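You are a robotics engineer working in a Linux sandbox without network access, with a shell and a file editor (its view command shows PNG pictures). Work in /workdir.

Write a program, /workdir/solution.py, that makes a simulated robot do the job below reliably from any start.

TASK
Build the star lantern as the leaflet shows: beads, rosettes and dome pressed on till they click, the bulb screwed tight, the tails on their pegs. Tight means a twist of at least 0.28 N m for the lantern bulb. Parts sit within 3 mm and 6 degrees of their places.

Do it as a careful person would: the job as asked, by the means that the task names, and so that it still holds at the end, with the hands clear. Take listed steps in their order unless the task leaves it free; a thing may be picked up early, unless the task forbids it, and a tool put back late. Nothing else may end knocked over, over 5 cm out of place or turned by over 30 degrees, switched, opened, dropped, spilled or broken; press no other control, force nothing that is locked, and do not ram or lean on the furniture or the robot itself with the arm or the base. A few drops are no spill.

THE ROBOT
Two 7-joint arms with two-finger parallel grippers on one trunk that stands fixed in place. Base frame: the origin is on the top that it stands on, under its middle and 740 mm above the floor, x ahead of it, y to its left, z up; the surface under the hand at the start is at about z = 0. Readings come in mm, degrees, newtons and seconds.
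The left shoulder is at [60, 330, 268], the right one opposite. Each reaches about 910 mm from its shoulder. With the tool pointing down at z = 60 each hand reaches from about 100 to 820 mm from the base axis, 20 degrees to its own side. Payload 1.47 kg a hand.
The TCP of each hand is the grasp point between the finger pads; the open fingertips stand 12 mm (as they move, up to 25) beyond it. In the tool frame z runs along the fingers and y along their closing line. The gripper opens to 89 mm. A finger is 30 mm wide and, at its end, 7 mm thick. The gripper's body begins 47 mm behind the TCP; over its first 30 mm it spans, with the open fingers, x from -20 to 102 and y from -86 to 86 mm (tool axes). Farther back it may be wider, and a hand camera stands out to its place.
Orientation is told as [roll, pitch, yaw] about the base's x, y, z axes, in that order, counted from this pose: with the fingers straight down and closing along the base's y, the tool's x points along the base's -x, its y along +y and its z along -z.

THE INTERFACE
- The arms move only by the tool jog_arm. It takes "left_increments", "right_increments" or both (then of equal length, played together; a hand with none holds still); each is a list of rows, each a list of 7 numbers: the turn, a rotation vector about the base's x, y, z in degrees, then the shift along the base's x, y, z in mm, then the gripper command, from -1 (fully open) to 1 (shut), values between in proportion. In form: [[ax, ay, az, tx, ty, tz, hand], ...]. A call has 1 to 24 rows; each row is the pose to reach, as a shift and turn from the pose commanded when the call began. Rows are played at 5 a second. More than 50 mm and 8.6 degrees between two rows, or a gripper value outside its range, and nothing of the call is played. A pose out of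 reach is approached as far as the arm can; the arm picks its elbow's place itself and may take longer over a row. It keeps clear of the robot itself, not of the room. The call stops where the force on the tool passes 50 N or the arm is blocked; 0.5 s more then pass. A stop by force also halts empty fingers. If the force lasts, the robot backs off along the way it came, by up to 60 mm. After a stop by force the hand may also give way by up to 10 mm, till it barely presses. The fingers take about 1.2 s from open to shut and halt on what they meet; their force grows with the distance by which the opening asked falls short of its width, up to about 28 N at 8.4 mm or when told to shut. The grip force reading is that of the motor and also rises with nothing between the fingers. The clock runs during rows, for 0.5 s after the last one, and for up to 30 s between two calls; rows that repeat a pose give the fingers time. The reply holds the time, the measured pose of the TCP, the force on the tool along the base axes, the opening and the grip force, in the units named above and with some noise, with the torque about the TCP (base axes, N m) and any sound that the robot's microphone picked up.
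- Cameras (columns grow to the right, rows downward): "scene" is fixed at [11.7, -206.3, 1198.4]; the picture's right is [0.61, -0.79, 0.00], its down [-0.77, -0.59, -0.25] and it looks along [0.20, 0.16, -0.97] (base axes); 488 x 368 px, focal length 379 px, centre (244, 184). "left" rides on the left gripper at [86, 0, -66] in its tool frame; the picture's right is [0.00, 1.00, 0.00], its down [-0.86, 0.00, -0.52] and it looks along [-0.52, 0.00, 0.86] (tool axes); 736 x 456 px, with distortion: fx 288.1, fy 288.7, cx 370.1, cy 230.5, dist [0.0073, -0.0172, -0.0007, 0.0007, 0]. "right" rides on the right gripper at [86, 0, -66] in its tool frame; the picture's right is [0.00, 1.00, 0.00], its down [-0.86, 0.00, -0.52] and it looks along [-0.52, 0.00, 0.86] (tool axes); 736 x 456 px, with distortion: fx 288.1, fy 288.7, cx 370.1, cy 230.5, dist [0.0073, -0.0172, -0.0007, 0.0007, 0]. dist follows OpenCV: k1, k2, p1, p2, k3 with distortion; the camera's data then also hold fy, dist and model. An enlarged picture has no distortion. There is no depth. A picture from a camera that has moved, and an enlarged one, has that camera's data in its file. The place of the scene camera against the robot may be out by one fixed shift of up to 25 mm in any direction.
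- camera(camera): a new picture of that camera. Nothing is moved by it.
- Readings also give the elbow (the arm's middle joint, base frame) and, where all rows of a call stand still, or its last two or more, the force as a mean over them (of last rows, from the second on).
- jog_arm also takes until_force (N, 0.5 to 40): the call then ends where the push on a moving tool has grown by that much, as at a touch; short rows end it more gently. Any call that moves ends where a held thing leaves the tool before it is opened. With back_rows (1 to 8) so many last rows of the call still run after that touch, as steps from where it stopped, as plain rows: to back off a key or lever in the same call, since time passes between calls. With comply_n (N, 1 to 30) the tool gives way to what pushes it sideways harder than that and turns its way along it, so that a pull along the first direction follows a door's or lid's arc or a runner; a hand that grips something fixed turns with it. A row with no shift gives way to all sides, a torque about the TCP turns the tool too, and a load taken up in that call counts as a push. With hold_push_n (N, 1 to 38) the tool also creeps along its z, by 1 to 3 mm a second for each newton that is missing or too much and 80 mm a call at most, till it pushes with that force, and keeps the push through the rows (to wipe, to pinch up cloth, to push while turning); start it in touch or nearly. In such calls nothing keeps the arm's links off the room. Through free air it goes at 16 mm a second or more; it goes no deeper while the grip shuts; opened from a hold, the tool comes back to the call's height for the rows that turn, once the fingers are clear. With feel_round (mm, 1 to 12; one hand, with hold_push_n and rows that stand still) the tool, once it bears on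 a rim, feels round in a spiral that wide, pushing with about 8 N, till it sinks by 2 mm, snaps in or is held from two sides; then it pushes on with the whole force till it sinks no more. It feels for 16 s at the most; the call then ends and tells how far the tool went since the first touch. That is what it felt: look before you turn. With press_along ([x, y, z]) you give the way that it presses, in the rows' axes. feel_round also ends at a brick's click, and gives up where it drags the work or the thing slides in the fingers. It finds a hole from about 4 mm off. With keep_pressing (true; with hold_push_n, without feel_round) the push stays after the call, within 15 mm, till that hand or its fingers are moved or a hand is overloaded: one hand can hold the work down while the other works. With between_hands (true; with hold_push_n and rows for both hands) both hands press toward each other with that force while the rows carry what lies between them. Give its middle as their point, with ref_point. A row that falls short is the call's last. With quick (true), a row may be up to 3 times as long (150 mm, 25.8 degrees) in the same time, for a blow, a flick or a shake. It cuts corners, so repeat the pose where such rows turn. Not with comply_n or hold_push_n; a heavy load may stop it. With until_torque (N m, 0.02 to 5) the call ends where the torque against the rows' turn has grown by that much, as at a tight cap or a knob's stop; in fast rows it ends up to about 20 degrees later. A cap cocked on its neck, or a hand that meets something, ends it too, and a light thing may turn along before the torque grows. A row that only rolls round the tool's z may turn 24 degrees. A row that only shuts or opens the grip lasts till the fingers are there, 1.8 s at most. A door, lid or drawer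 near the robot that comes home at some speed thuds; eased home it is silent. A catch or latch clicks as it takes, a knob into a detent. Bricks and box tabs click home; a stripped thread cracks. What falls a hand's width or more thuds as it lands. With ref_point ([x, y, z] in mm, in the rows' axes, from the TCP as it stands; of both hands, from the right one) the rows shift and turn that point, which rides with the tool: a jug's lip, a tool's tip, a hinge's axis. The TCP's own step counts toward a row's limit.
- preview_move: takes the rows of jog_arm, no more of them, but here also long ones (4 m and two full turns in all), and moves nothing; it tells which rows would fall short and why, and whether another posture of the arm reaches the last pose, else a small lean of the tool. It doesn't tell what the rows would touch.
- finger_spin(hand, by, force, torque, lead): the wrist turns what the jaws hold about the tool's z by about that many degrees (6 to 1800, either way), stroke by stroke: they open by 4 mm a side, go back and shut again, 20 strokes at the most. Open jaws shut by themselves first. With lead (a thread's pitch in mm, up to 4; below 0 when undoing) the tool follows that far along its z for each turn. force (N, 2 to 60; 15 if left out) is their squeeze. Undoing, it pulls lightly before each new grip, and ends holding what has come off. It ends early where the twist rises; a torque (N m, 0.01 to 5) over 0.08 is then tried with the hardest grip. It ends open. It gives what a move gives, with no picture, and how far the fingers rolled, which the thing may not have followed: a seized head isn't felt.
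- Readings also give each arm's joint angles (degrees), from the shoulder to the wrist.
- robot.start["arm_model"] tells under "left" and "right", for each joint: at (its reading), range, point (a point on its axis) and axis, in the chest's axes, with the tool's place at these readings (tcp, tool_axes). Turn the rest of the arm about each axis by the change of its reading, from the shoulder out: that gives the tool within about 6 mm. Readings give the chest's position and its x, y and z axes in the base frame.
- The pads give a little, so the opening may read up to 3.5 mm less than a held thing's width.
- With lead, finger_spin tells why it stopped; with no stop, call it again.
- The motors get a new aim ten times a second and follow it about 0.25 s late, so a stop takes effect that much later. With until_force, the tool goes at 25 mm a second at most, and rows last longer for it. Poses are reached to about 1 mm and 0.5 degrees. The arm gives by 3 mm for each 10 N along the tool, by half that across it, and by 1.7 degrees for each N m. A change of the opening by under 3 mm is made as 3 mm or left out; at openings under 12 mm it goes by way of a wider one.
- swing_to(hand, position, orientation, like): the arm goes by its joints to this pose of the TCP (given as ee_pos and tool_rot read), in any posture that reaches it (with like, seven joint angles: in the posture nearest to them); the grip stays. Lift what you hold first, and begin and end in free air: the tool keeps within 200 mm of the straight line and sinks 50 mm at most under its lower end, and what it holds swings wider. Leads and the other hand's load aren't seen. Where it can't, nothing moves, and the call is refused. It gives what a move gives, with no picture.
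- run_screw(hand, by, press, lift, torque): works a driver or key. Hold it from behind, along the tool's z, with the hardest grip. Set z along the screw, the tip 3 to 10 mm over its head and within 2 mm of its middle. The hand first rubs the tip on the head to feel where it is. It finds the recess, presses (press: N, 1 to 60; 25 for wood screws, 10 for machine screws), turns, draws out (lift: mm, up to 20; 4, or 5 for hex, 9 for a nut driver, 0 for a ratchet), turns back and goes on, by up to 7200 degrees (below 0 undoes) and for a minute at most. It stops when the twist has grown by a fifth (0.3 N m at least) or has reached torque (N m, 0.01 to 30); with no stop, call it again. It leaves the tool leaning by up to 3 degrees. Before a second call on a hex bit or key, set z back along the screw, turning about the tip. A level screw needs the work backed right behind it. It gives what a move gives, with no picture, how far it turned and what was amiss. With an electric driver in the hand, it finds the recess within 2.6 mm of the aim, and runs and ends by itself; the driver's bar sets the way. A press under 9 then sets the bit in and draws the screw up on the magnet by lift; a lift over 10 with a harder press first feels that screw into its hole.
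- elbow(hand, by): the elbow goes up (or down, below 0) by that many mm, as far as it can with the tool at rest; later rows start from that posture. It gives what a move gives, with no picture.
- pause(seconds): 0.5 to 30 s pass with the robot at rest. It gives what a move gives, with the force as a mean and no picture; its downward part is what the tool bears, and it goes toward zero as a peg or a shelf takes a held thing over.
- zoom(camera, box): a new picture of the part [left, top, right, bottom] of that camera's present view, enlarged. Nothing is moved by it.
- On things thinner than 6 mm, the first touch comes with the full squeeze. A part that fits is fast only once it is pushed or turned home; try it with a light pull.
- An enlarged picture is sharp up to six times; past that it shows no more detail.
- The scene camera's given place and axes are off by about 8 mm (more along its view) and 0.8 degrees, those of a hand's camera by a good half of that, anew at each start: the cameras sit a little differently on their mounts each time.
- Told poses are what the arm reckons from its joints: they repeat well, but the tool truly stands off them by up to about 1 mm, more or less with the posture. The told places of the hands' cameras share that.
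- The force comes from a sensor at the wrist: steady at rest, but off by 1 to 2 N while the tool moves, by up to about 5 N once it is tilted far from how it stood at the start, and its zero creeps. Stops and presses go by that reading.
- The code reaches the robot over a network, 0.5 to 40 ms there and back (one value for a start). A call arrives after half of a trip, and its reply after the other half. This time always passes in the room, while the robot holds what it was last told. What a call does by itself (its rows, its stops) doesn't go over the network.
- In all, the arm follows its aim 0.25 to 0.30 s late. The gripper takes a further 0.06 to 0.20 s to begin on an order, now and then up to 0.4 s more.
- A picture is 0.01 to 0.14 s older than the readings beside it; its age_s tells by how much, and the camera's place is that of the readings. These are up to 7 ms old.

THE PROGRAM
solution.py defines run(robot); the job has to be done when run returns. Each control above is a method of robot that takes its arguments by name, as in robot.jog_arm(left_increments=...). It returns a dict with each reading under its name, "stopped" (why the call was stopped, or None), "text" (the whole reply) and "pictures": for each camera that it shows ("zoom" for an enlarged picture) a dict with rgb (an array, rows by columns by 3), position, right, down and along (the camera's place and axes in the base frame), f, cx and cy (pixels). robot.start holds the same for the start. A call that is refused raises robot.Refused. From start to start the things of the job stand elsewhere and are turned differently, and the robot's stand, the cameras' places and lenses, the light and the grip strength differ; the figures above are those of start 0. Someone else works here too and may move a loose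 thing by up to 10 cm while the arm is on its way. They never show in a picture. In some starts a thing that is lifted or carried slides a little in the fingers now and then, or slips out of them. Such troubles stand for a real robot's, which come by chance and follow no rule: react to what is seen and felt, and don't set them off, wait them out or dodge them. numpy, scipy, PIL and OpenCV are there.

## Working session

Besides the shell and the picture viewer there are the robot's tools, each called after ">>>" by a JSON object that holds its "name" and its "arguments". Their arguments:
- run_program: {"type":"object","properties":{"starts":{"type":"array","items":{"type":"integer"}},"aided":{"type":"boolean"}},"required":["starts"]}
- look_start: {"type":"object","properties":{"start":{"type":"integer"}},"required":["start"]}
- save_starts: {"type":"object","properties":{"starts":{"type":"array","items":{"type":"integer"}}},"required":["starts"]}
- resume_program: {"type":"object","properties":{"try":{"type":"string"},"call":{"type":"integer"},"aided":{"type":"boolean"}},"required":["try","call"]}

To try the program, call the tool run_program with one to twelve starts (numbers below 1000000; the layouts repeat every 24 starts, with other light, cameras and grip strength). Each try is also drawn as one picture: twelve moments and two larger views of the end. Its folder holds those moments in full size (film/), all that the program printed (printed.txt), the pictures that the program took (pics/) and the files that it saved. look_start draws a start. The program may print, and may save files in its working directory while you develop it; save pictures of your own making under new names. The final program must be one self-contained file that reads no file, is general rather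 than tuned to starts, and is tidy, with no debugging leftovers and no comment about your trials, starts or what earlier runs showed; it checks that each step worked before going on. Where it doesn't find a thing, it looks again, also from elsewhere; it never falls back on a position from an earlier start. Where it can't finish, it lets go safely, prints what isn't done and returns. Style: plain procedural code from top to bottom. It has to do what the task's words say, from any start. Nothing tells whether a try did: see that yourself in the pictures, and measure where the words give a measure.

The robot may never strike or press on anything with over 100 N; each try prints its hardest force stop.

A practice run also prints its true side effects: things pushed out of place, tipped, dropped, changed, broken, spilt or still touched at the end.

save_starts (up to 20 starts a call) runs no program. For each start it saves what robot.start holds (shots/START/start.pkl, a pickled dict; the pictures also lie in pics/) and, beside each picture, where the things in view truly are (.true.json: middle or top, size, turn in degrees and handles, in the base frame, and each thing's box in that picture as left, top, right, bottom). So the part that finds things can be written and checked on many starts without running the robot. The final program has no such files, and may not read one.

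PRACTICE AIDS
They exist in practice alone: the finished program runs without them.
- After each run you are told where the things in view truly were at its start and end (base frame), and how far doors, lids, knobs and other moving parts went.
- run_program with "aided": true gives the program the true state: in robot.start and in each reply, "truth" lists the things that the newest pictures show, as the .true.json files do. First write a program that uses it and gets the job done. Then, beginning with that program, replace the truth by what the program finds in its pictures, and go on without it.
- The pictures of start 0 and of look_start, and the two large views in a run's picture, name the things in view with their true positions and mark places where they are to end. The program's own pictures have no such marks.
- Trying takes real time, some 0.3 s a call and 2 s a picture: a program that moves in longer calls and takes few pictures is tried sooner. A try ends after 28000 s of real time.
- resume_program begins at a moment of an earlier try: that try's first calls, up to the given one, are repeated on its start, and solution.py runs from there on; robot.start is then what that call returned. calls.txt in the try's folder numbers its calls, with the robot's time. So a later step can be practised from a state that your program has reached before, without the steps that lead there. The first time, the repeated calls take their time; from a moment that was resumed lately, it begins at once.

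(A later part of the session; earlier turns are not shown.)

View /workdir/pics/ends051.png

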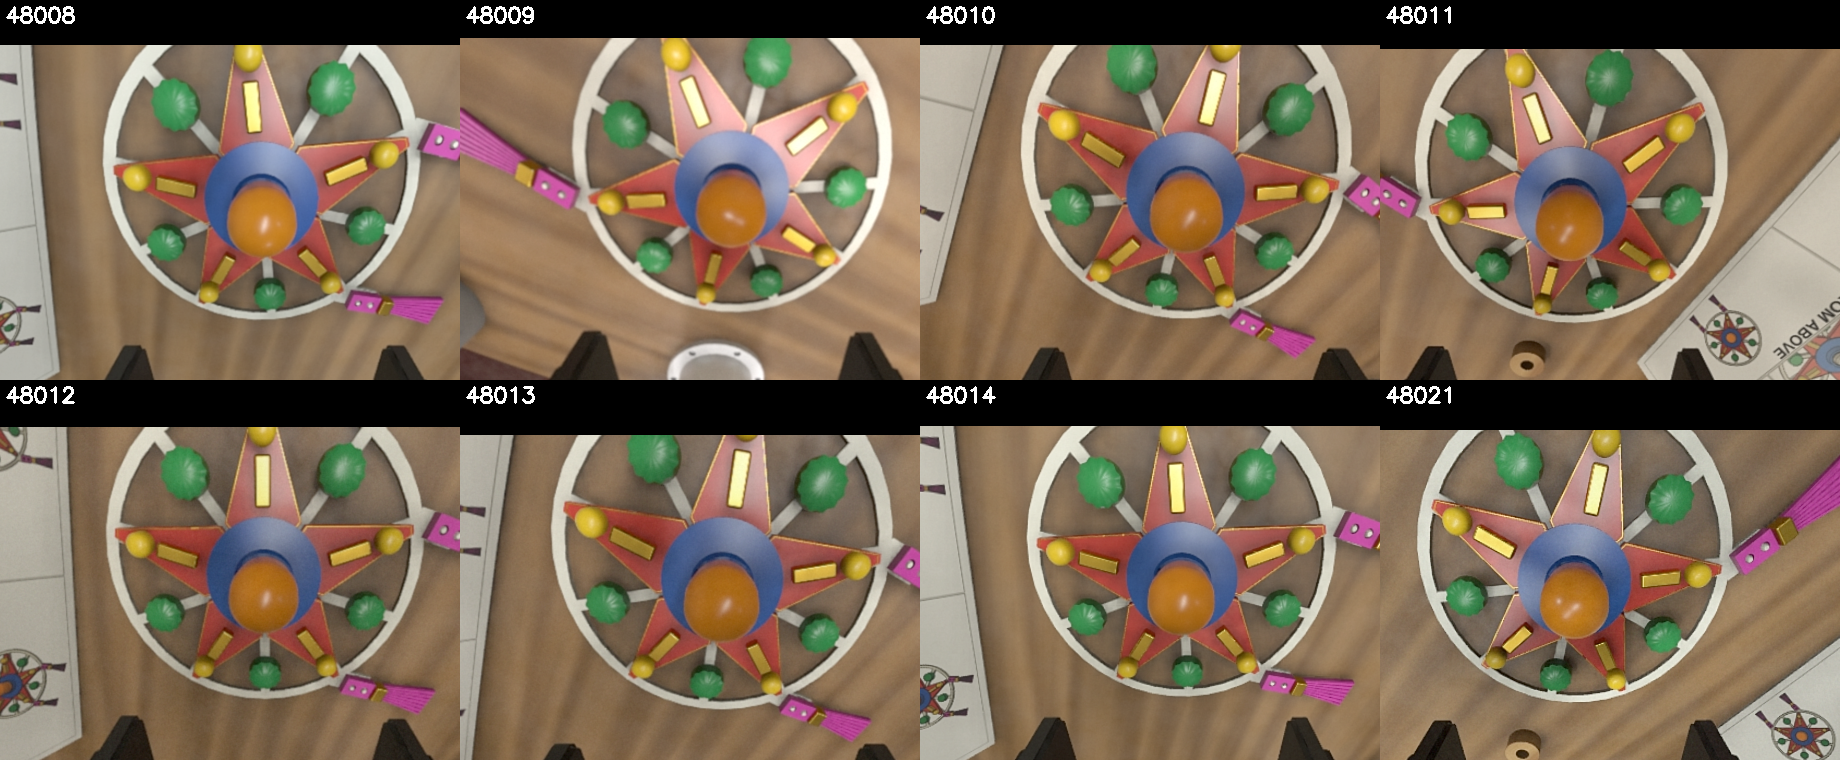

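View /workdir/pics/epi051.png

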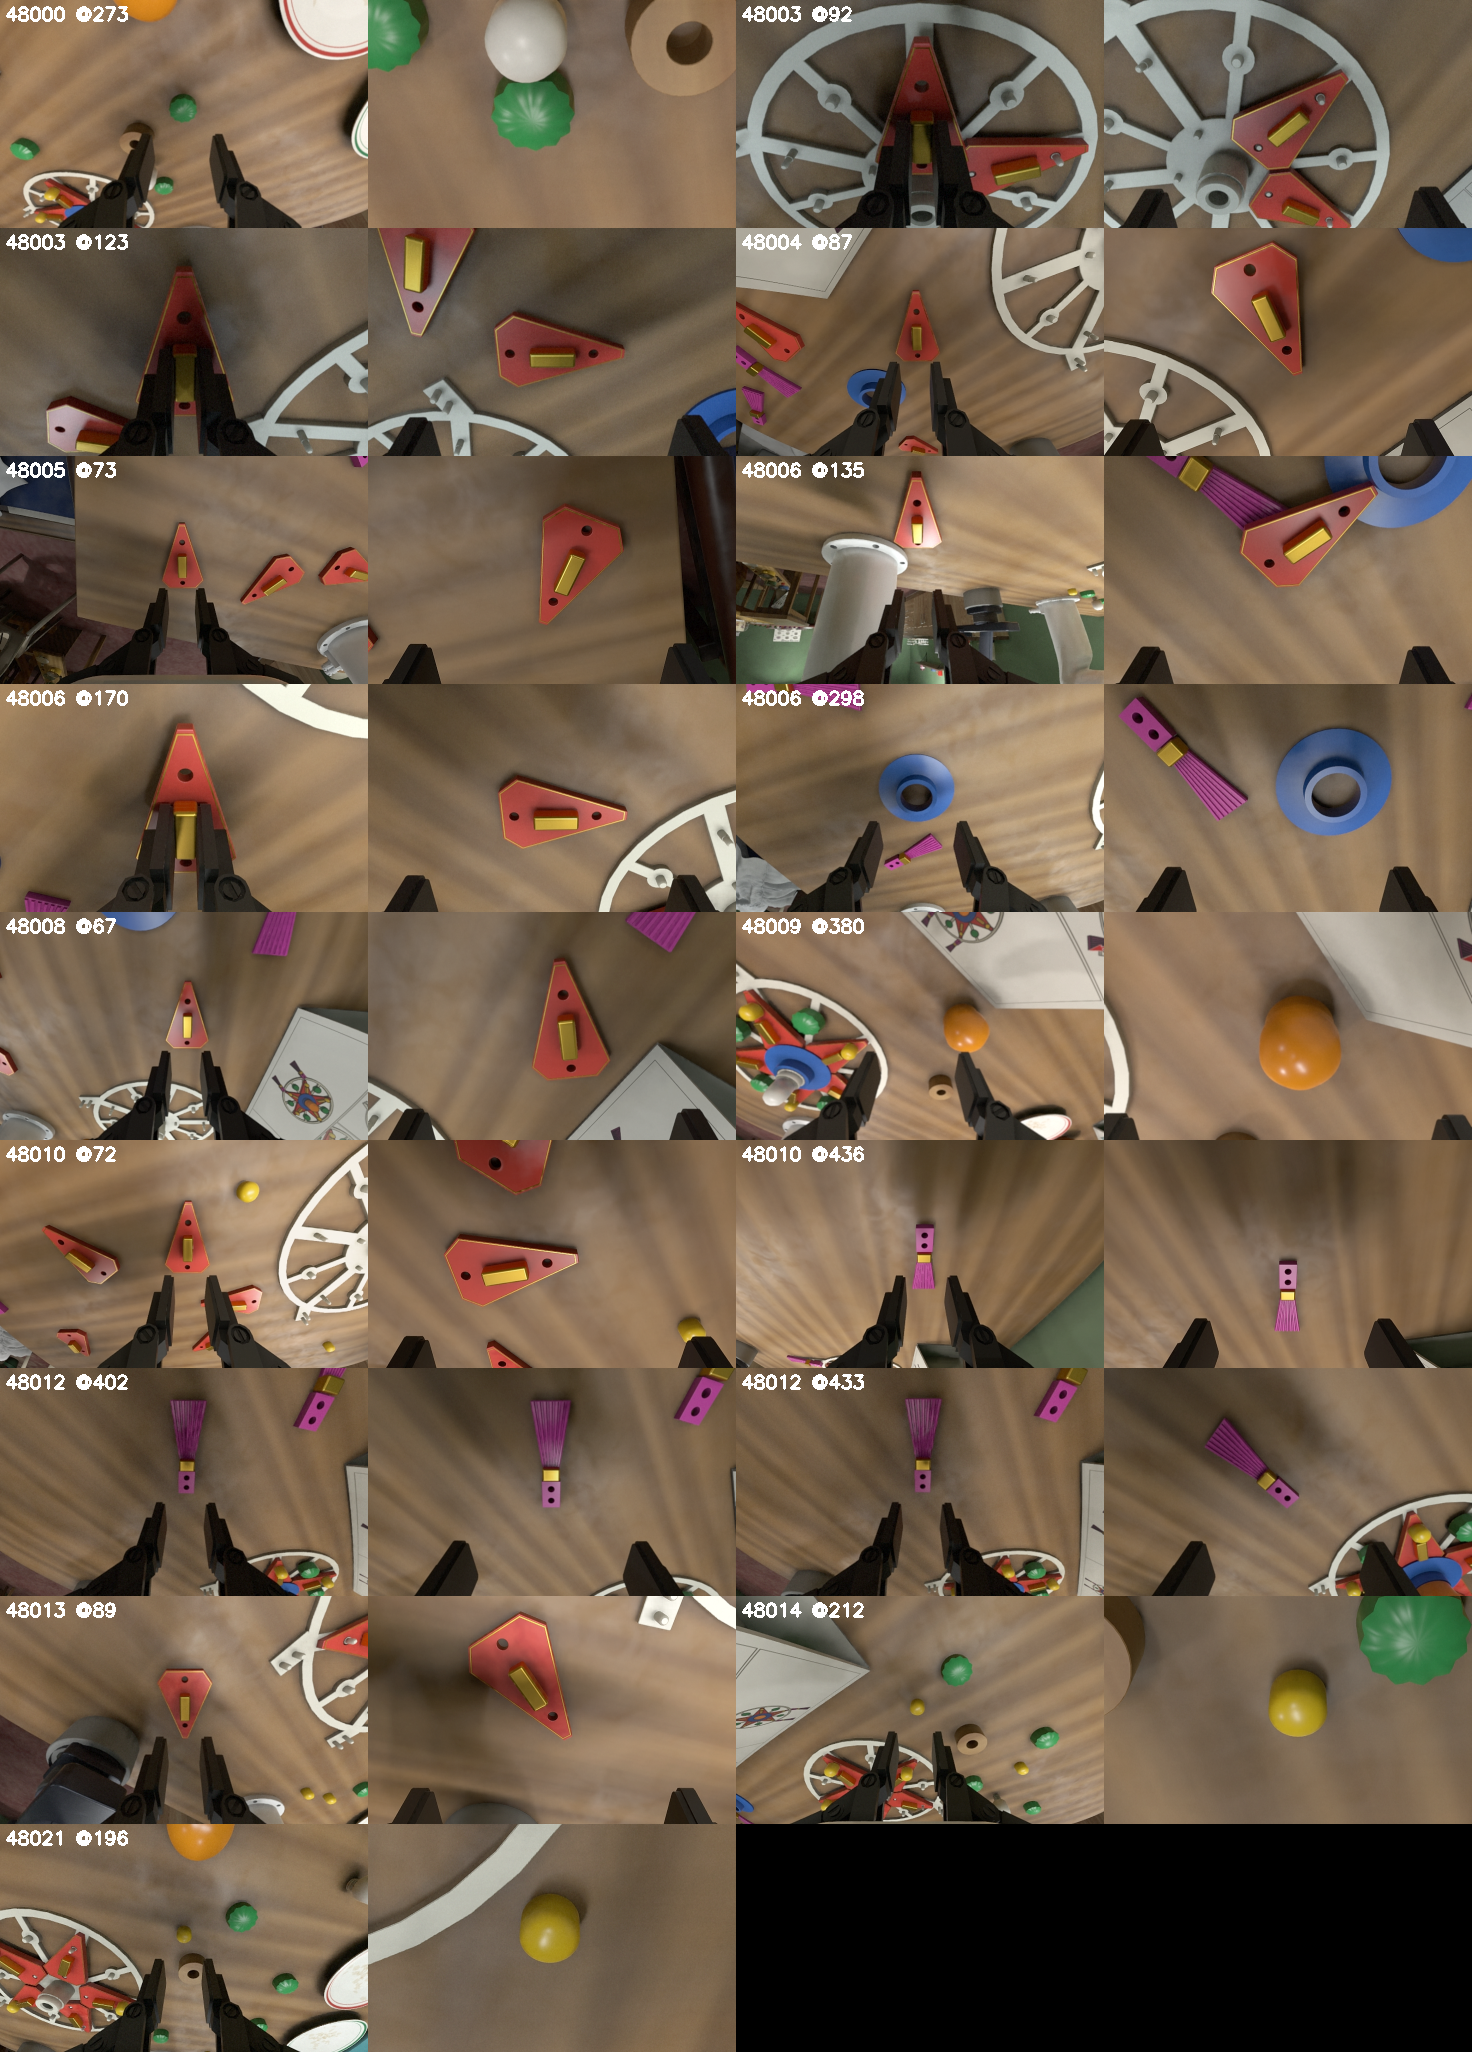

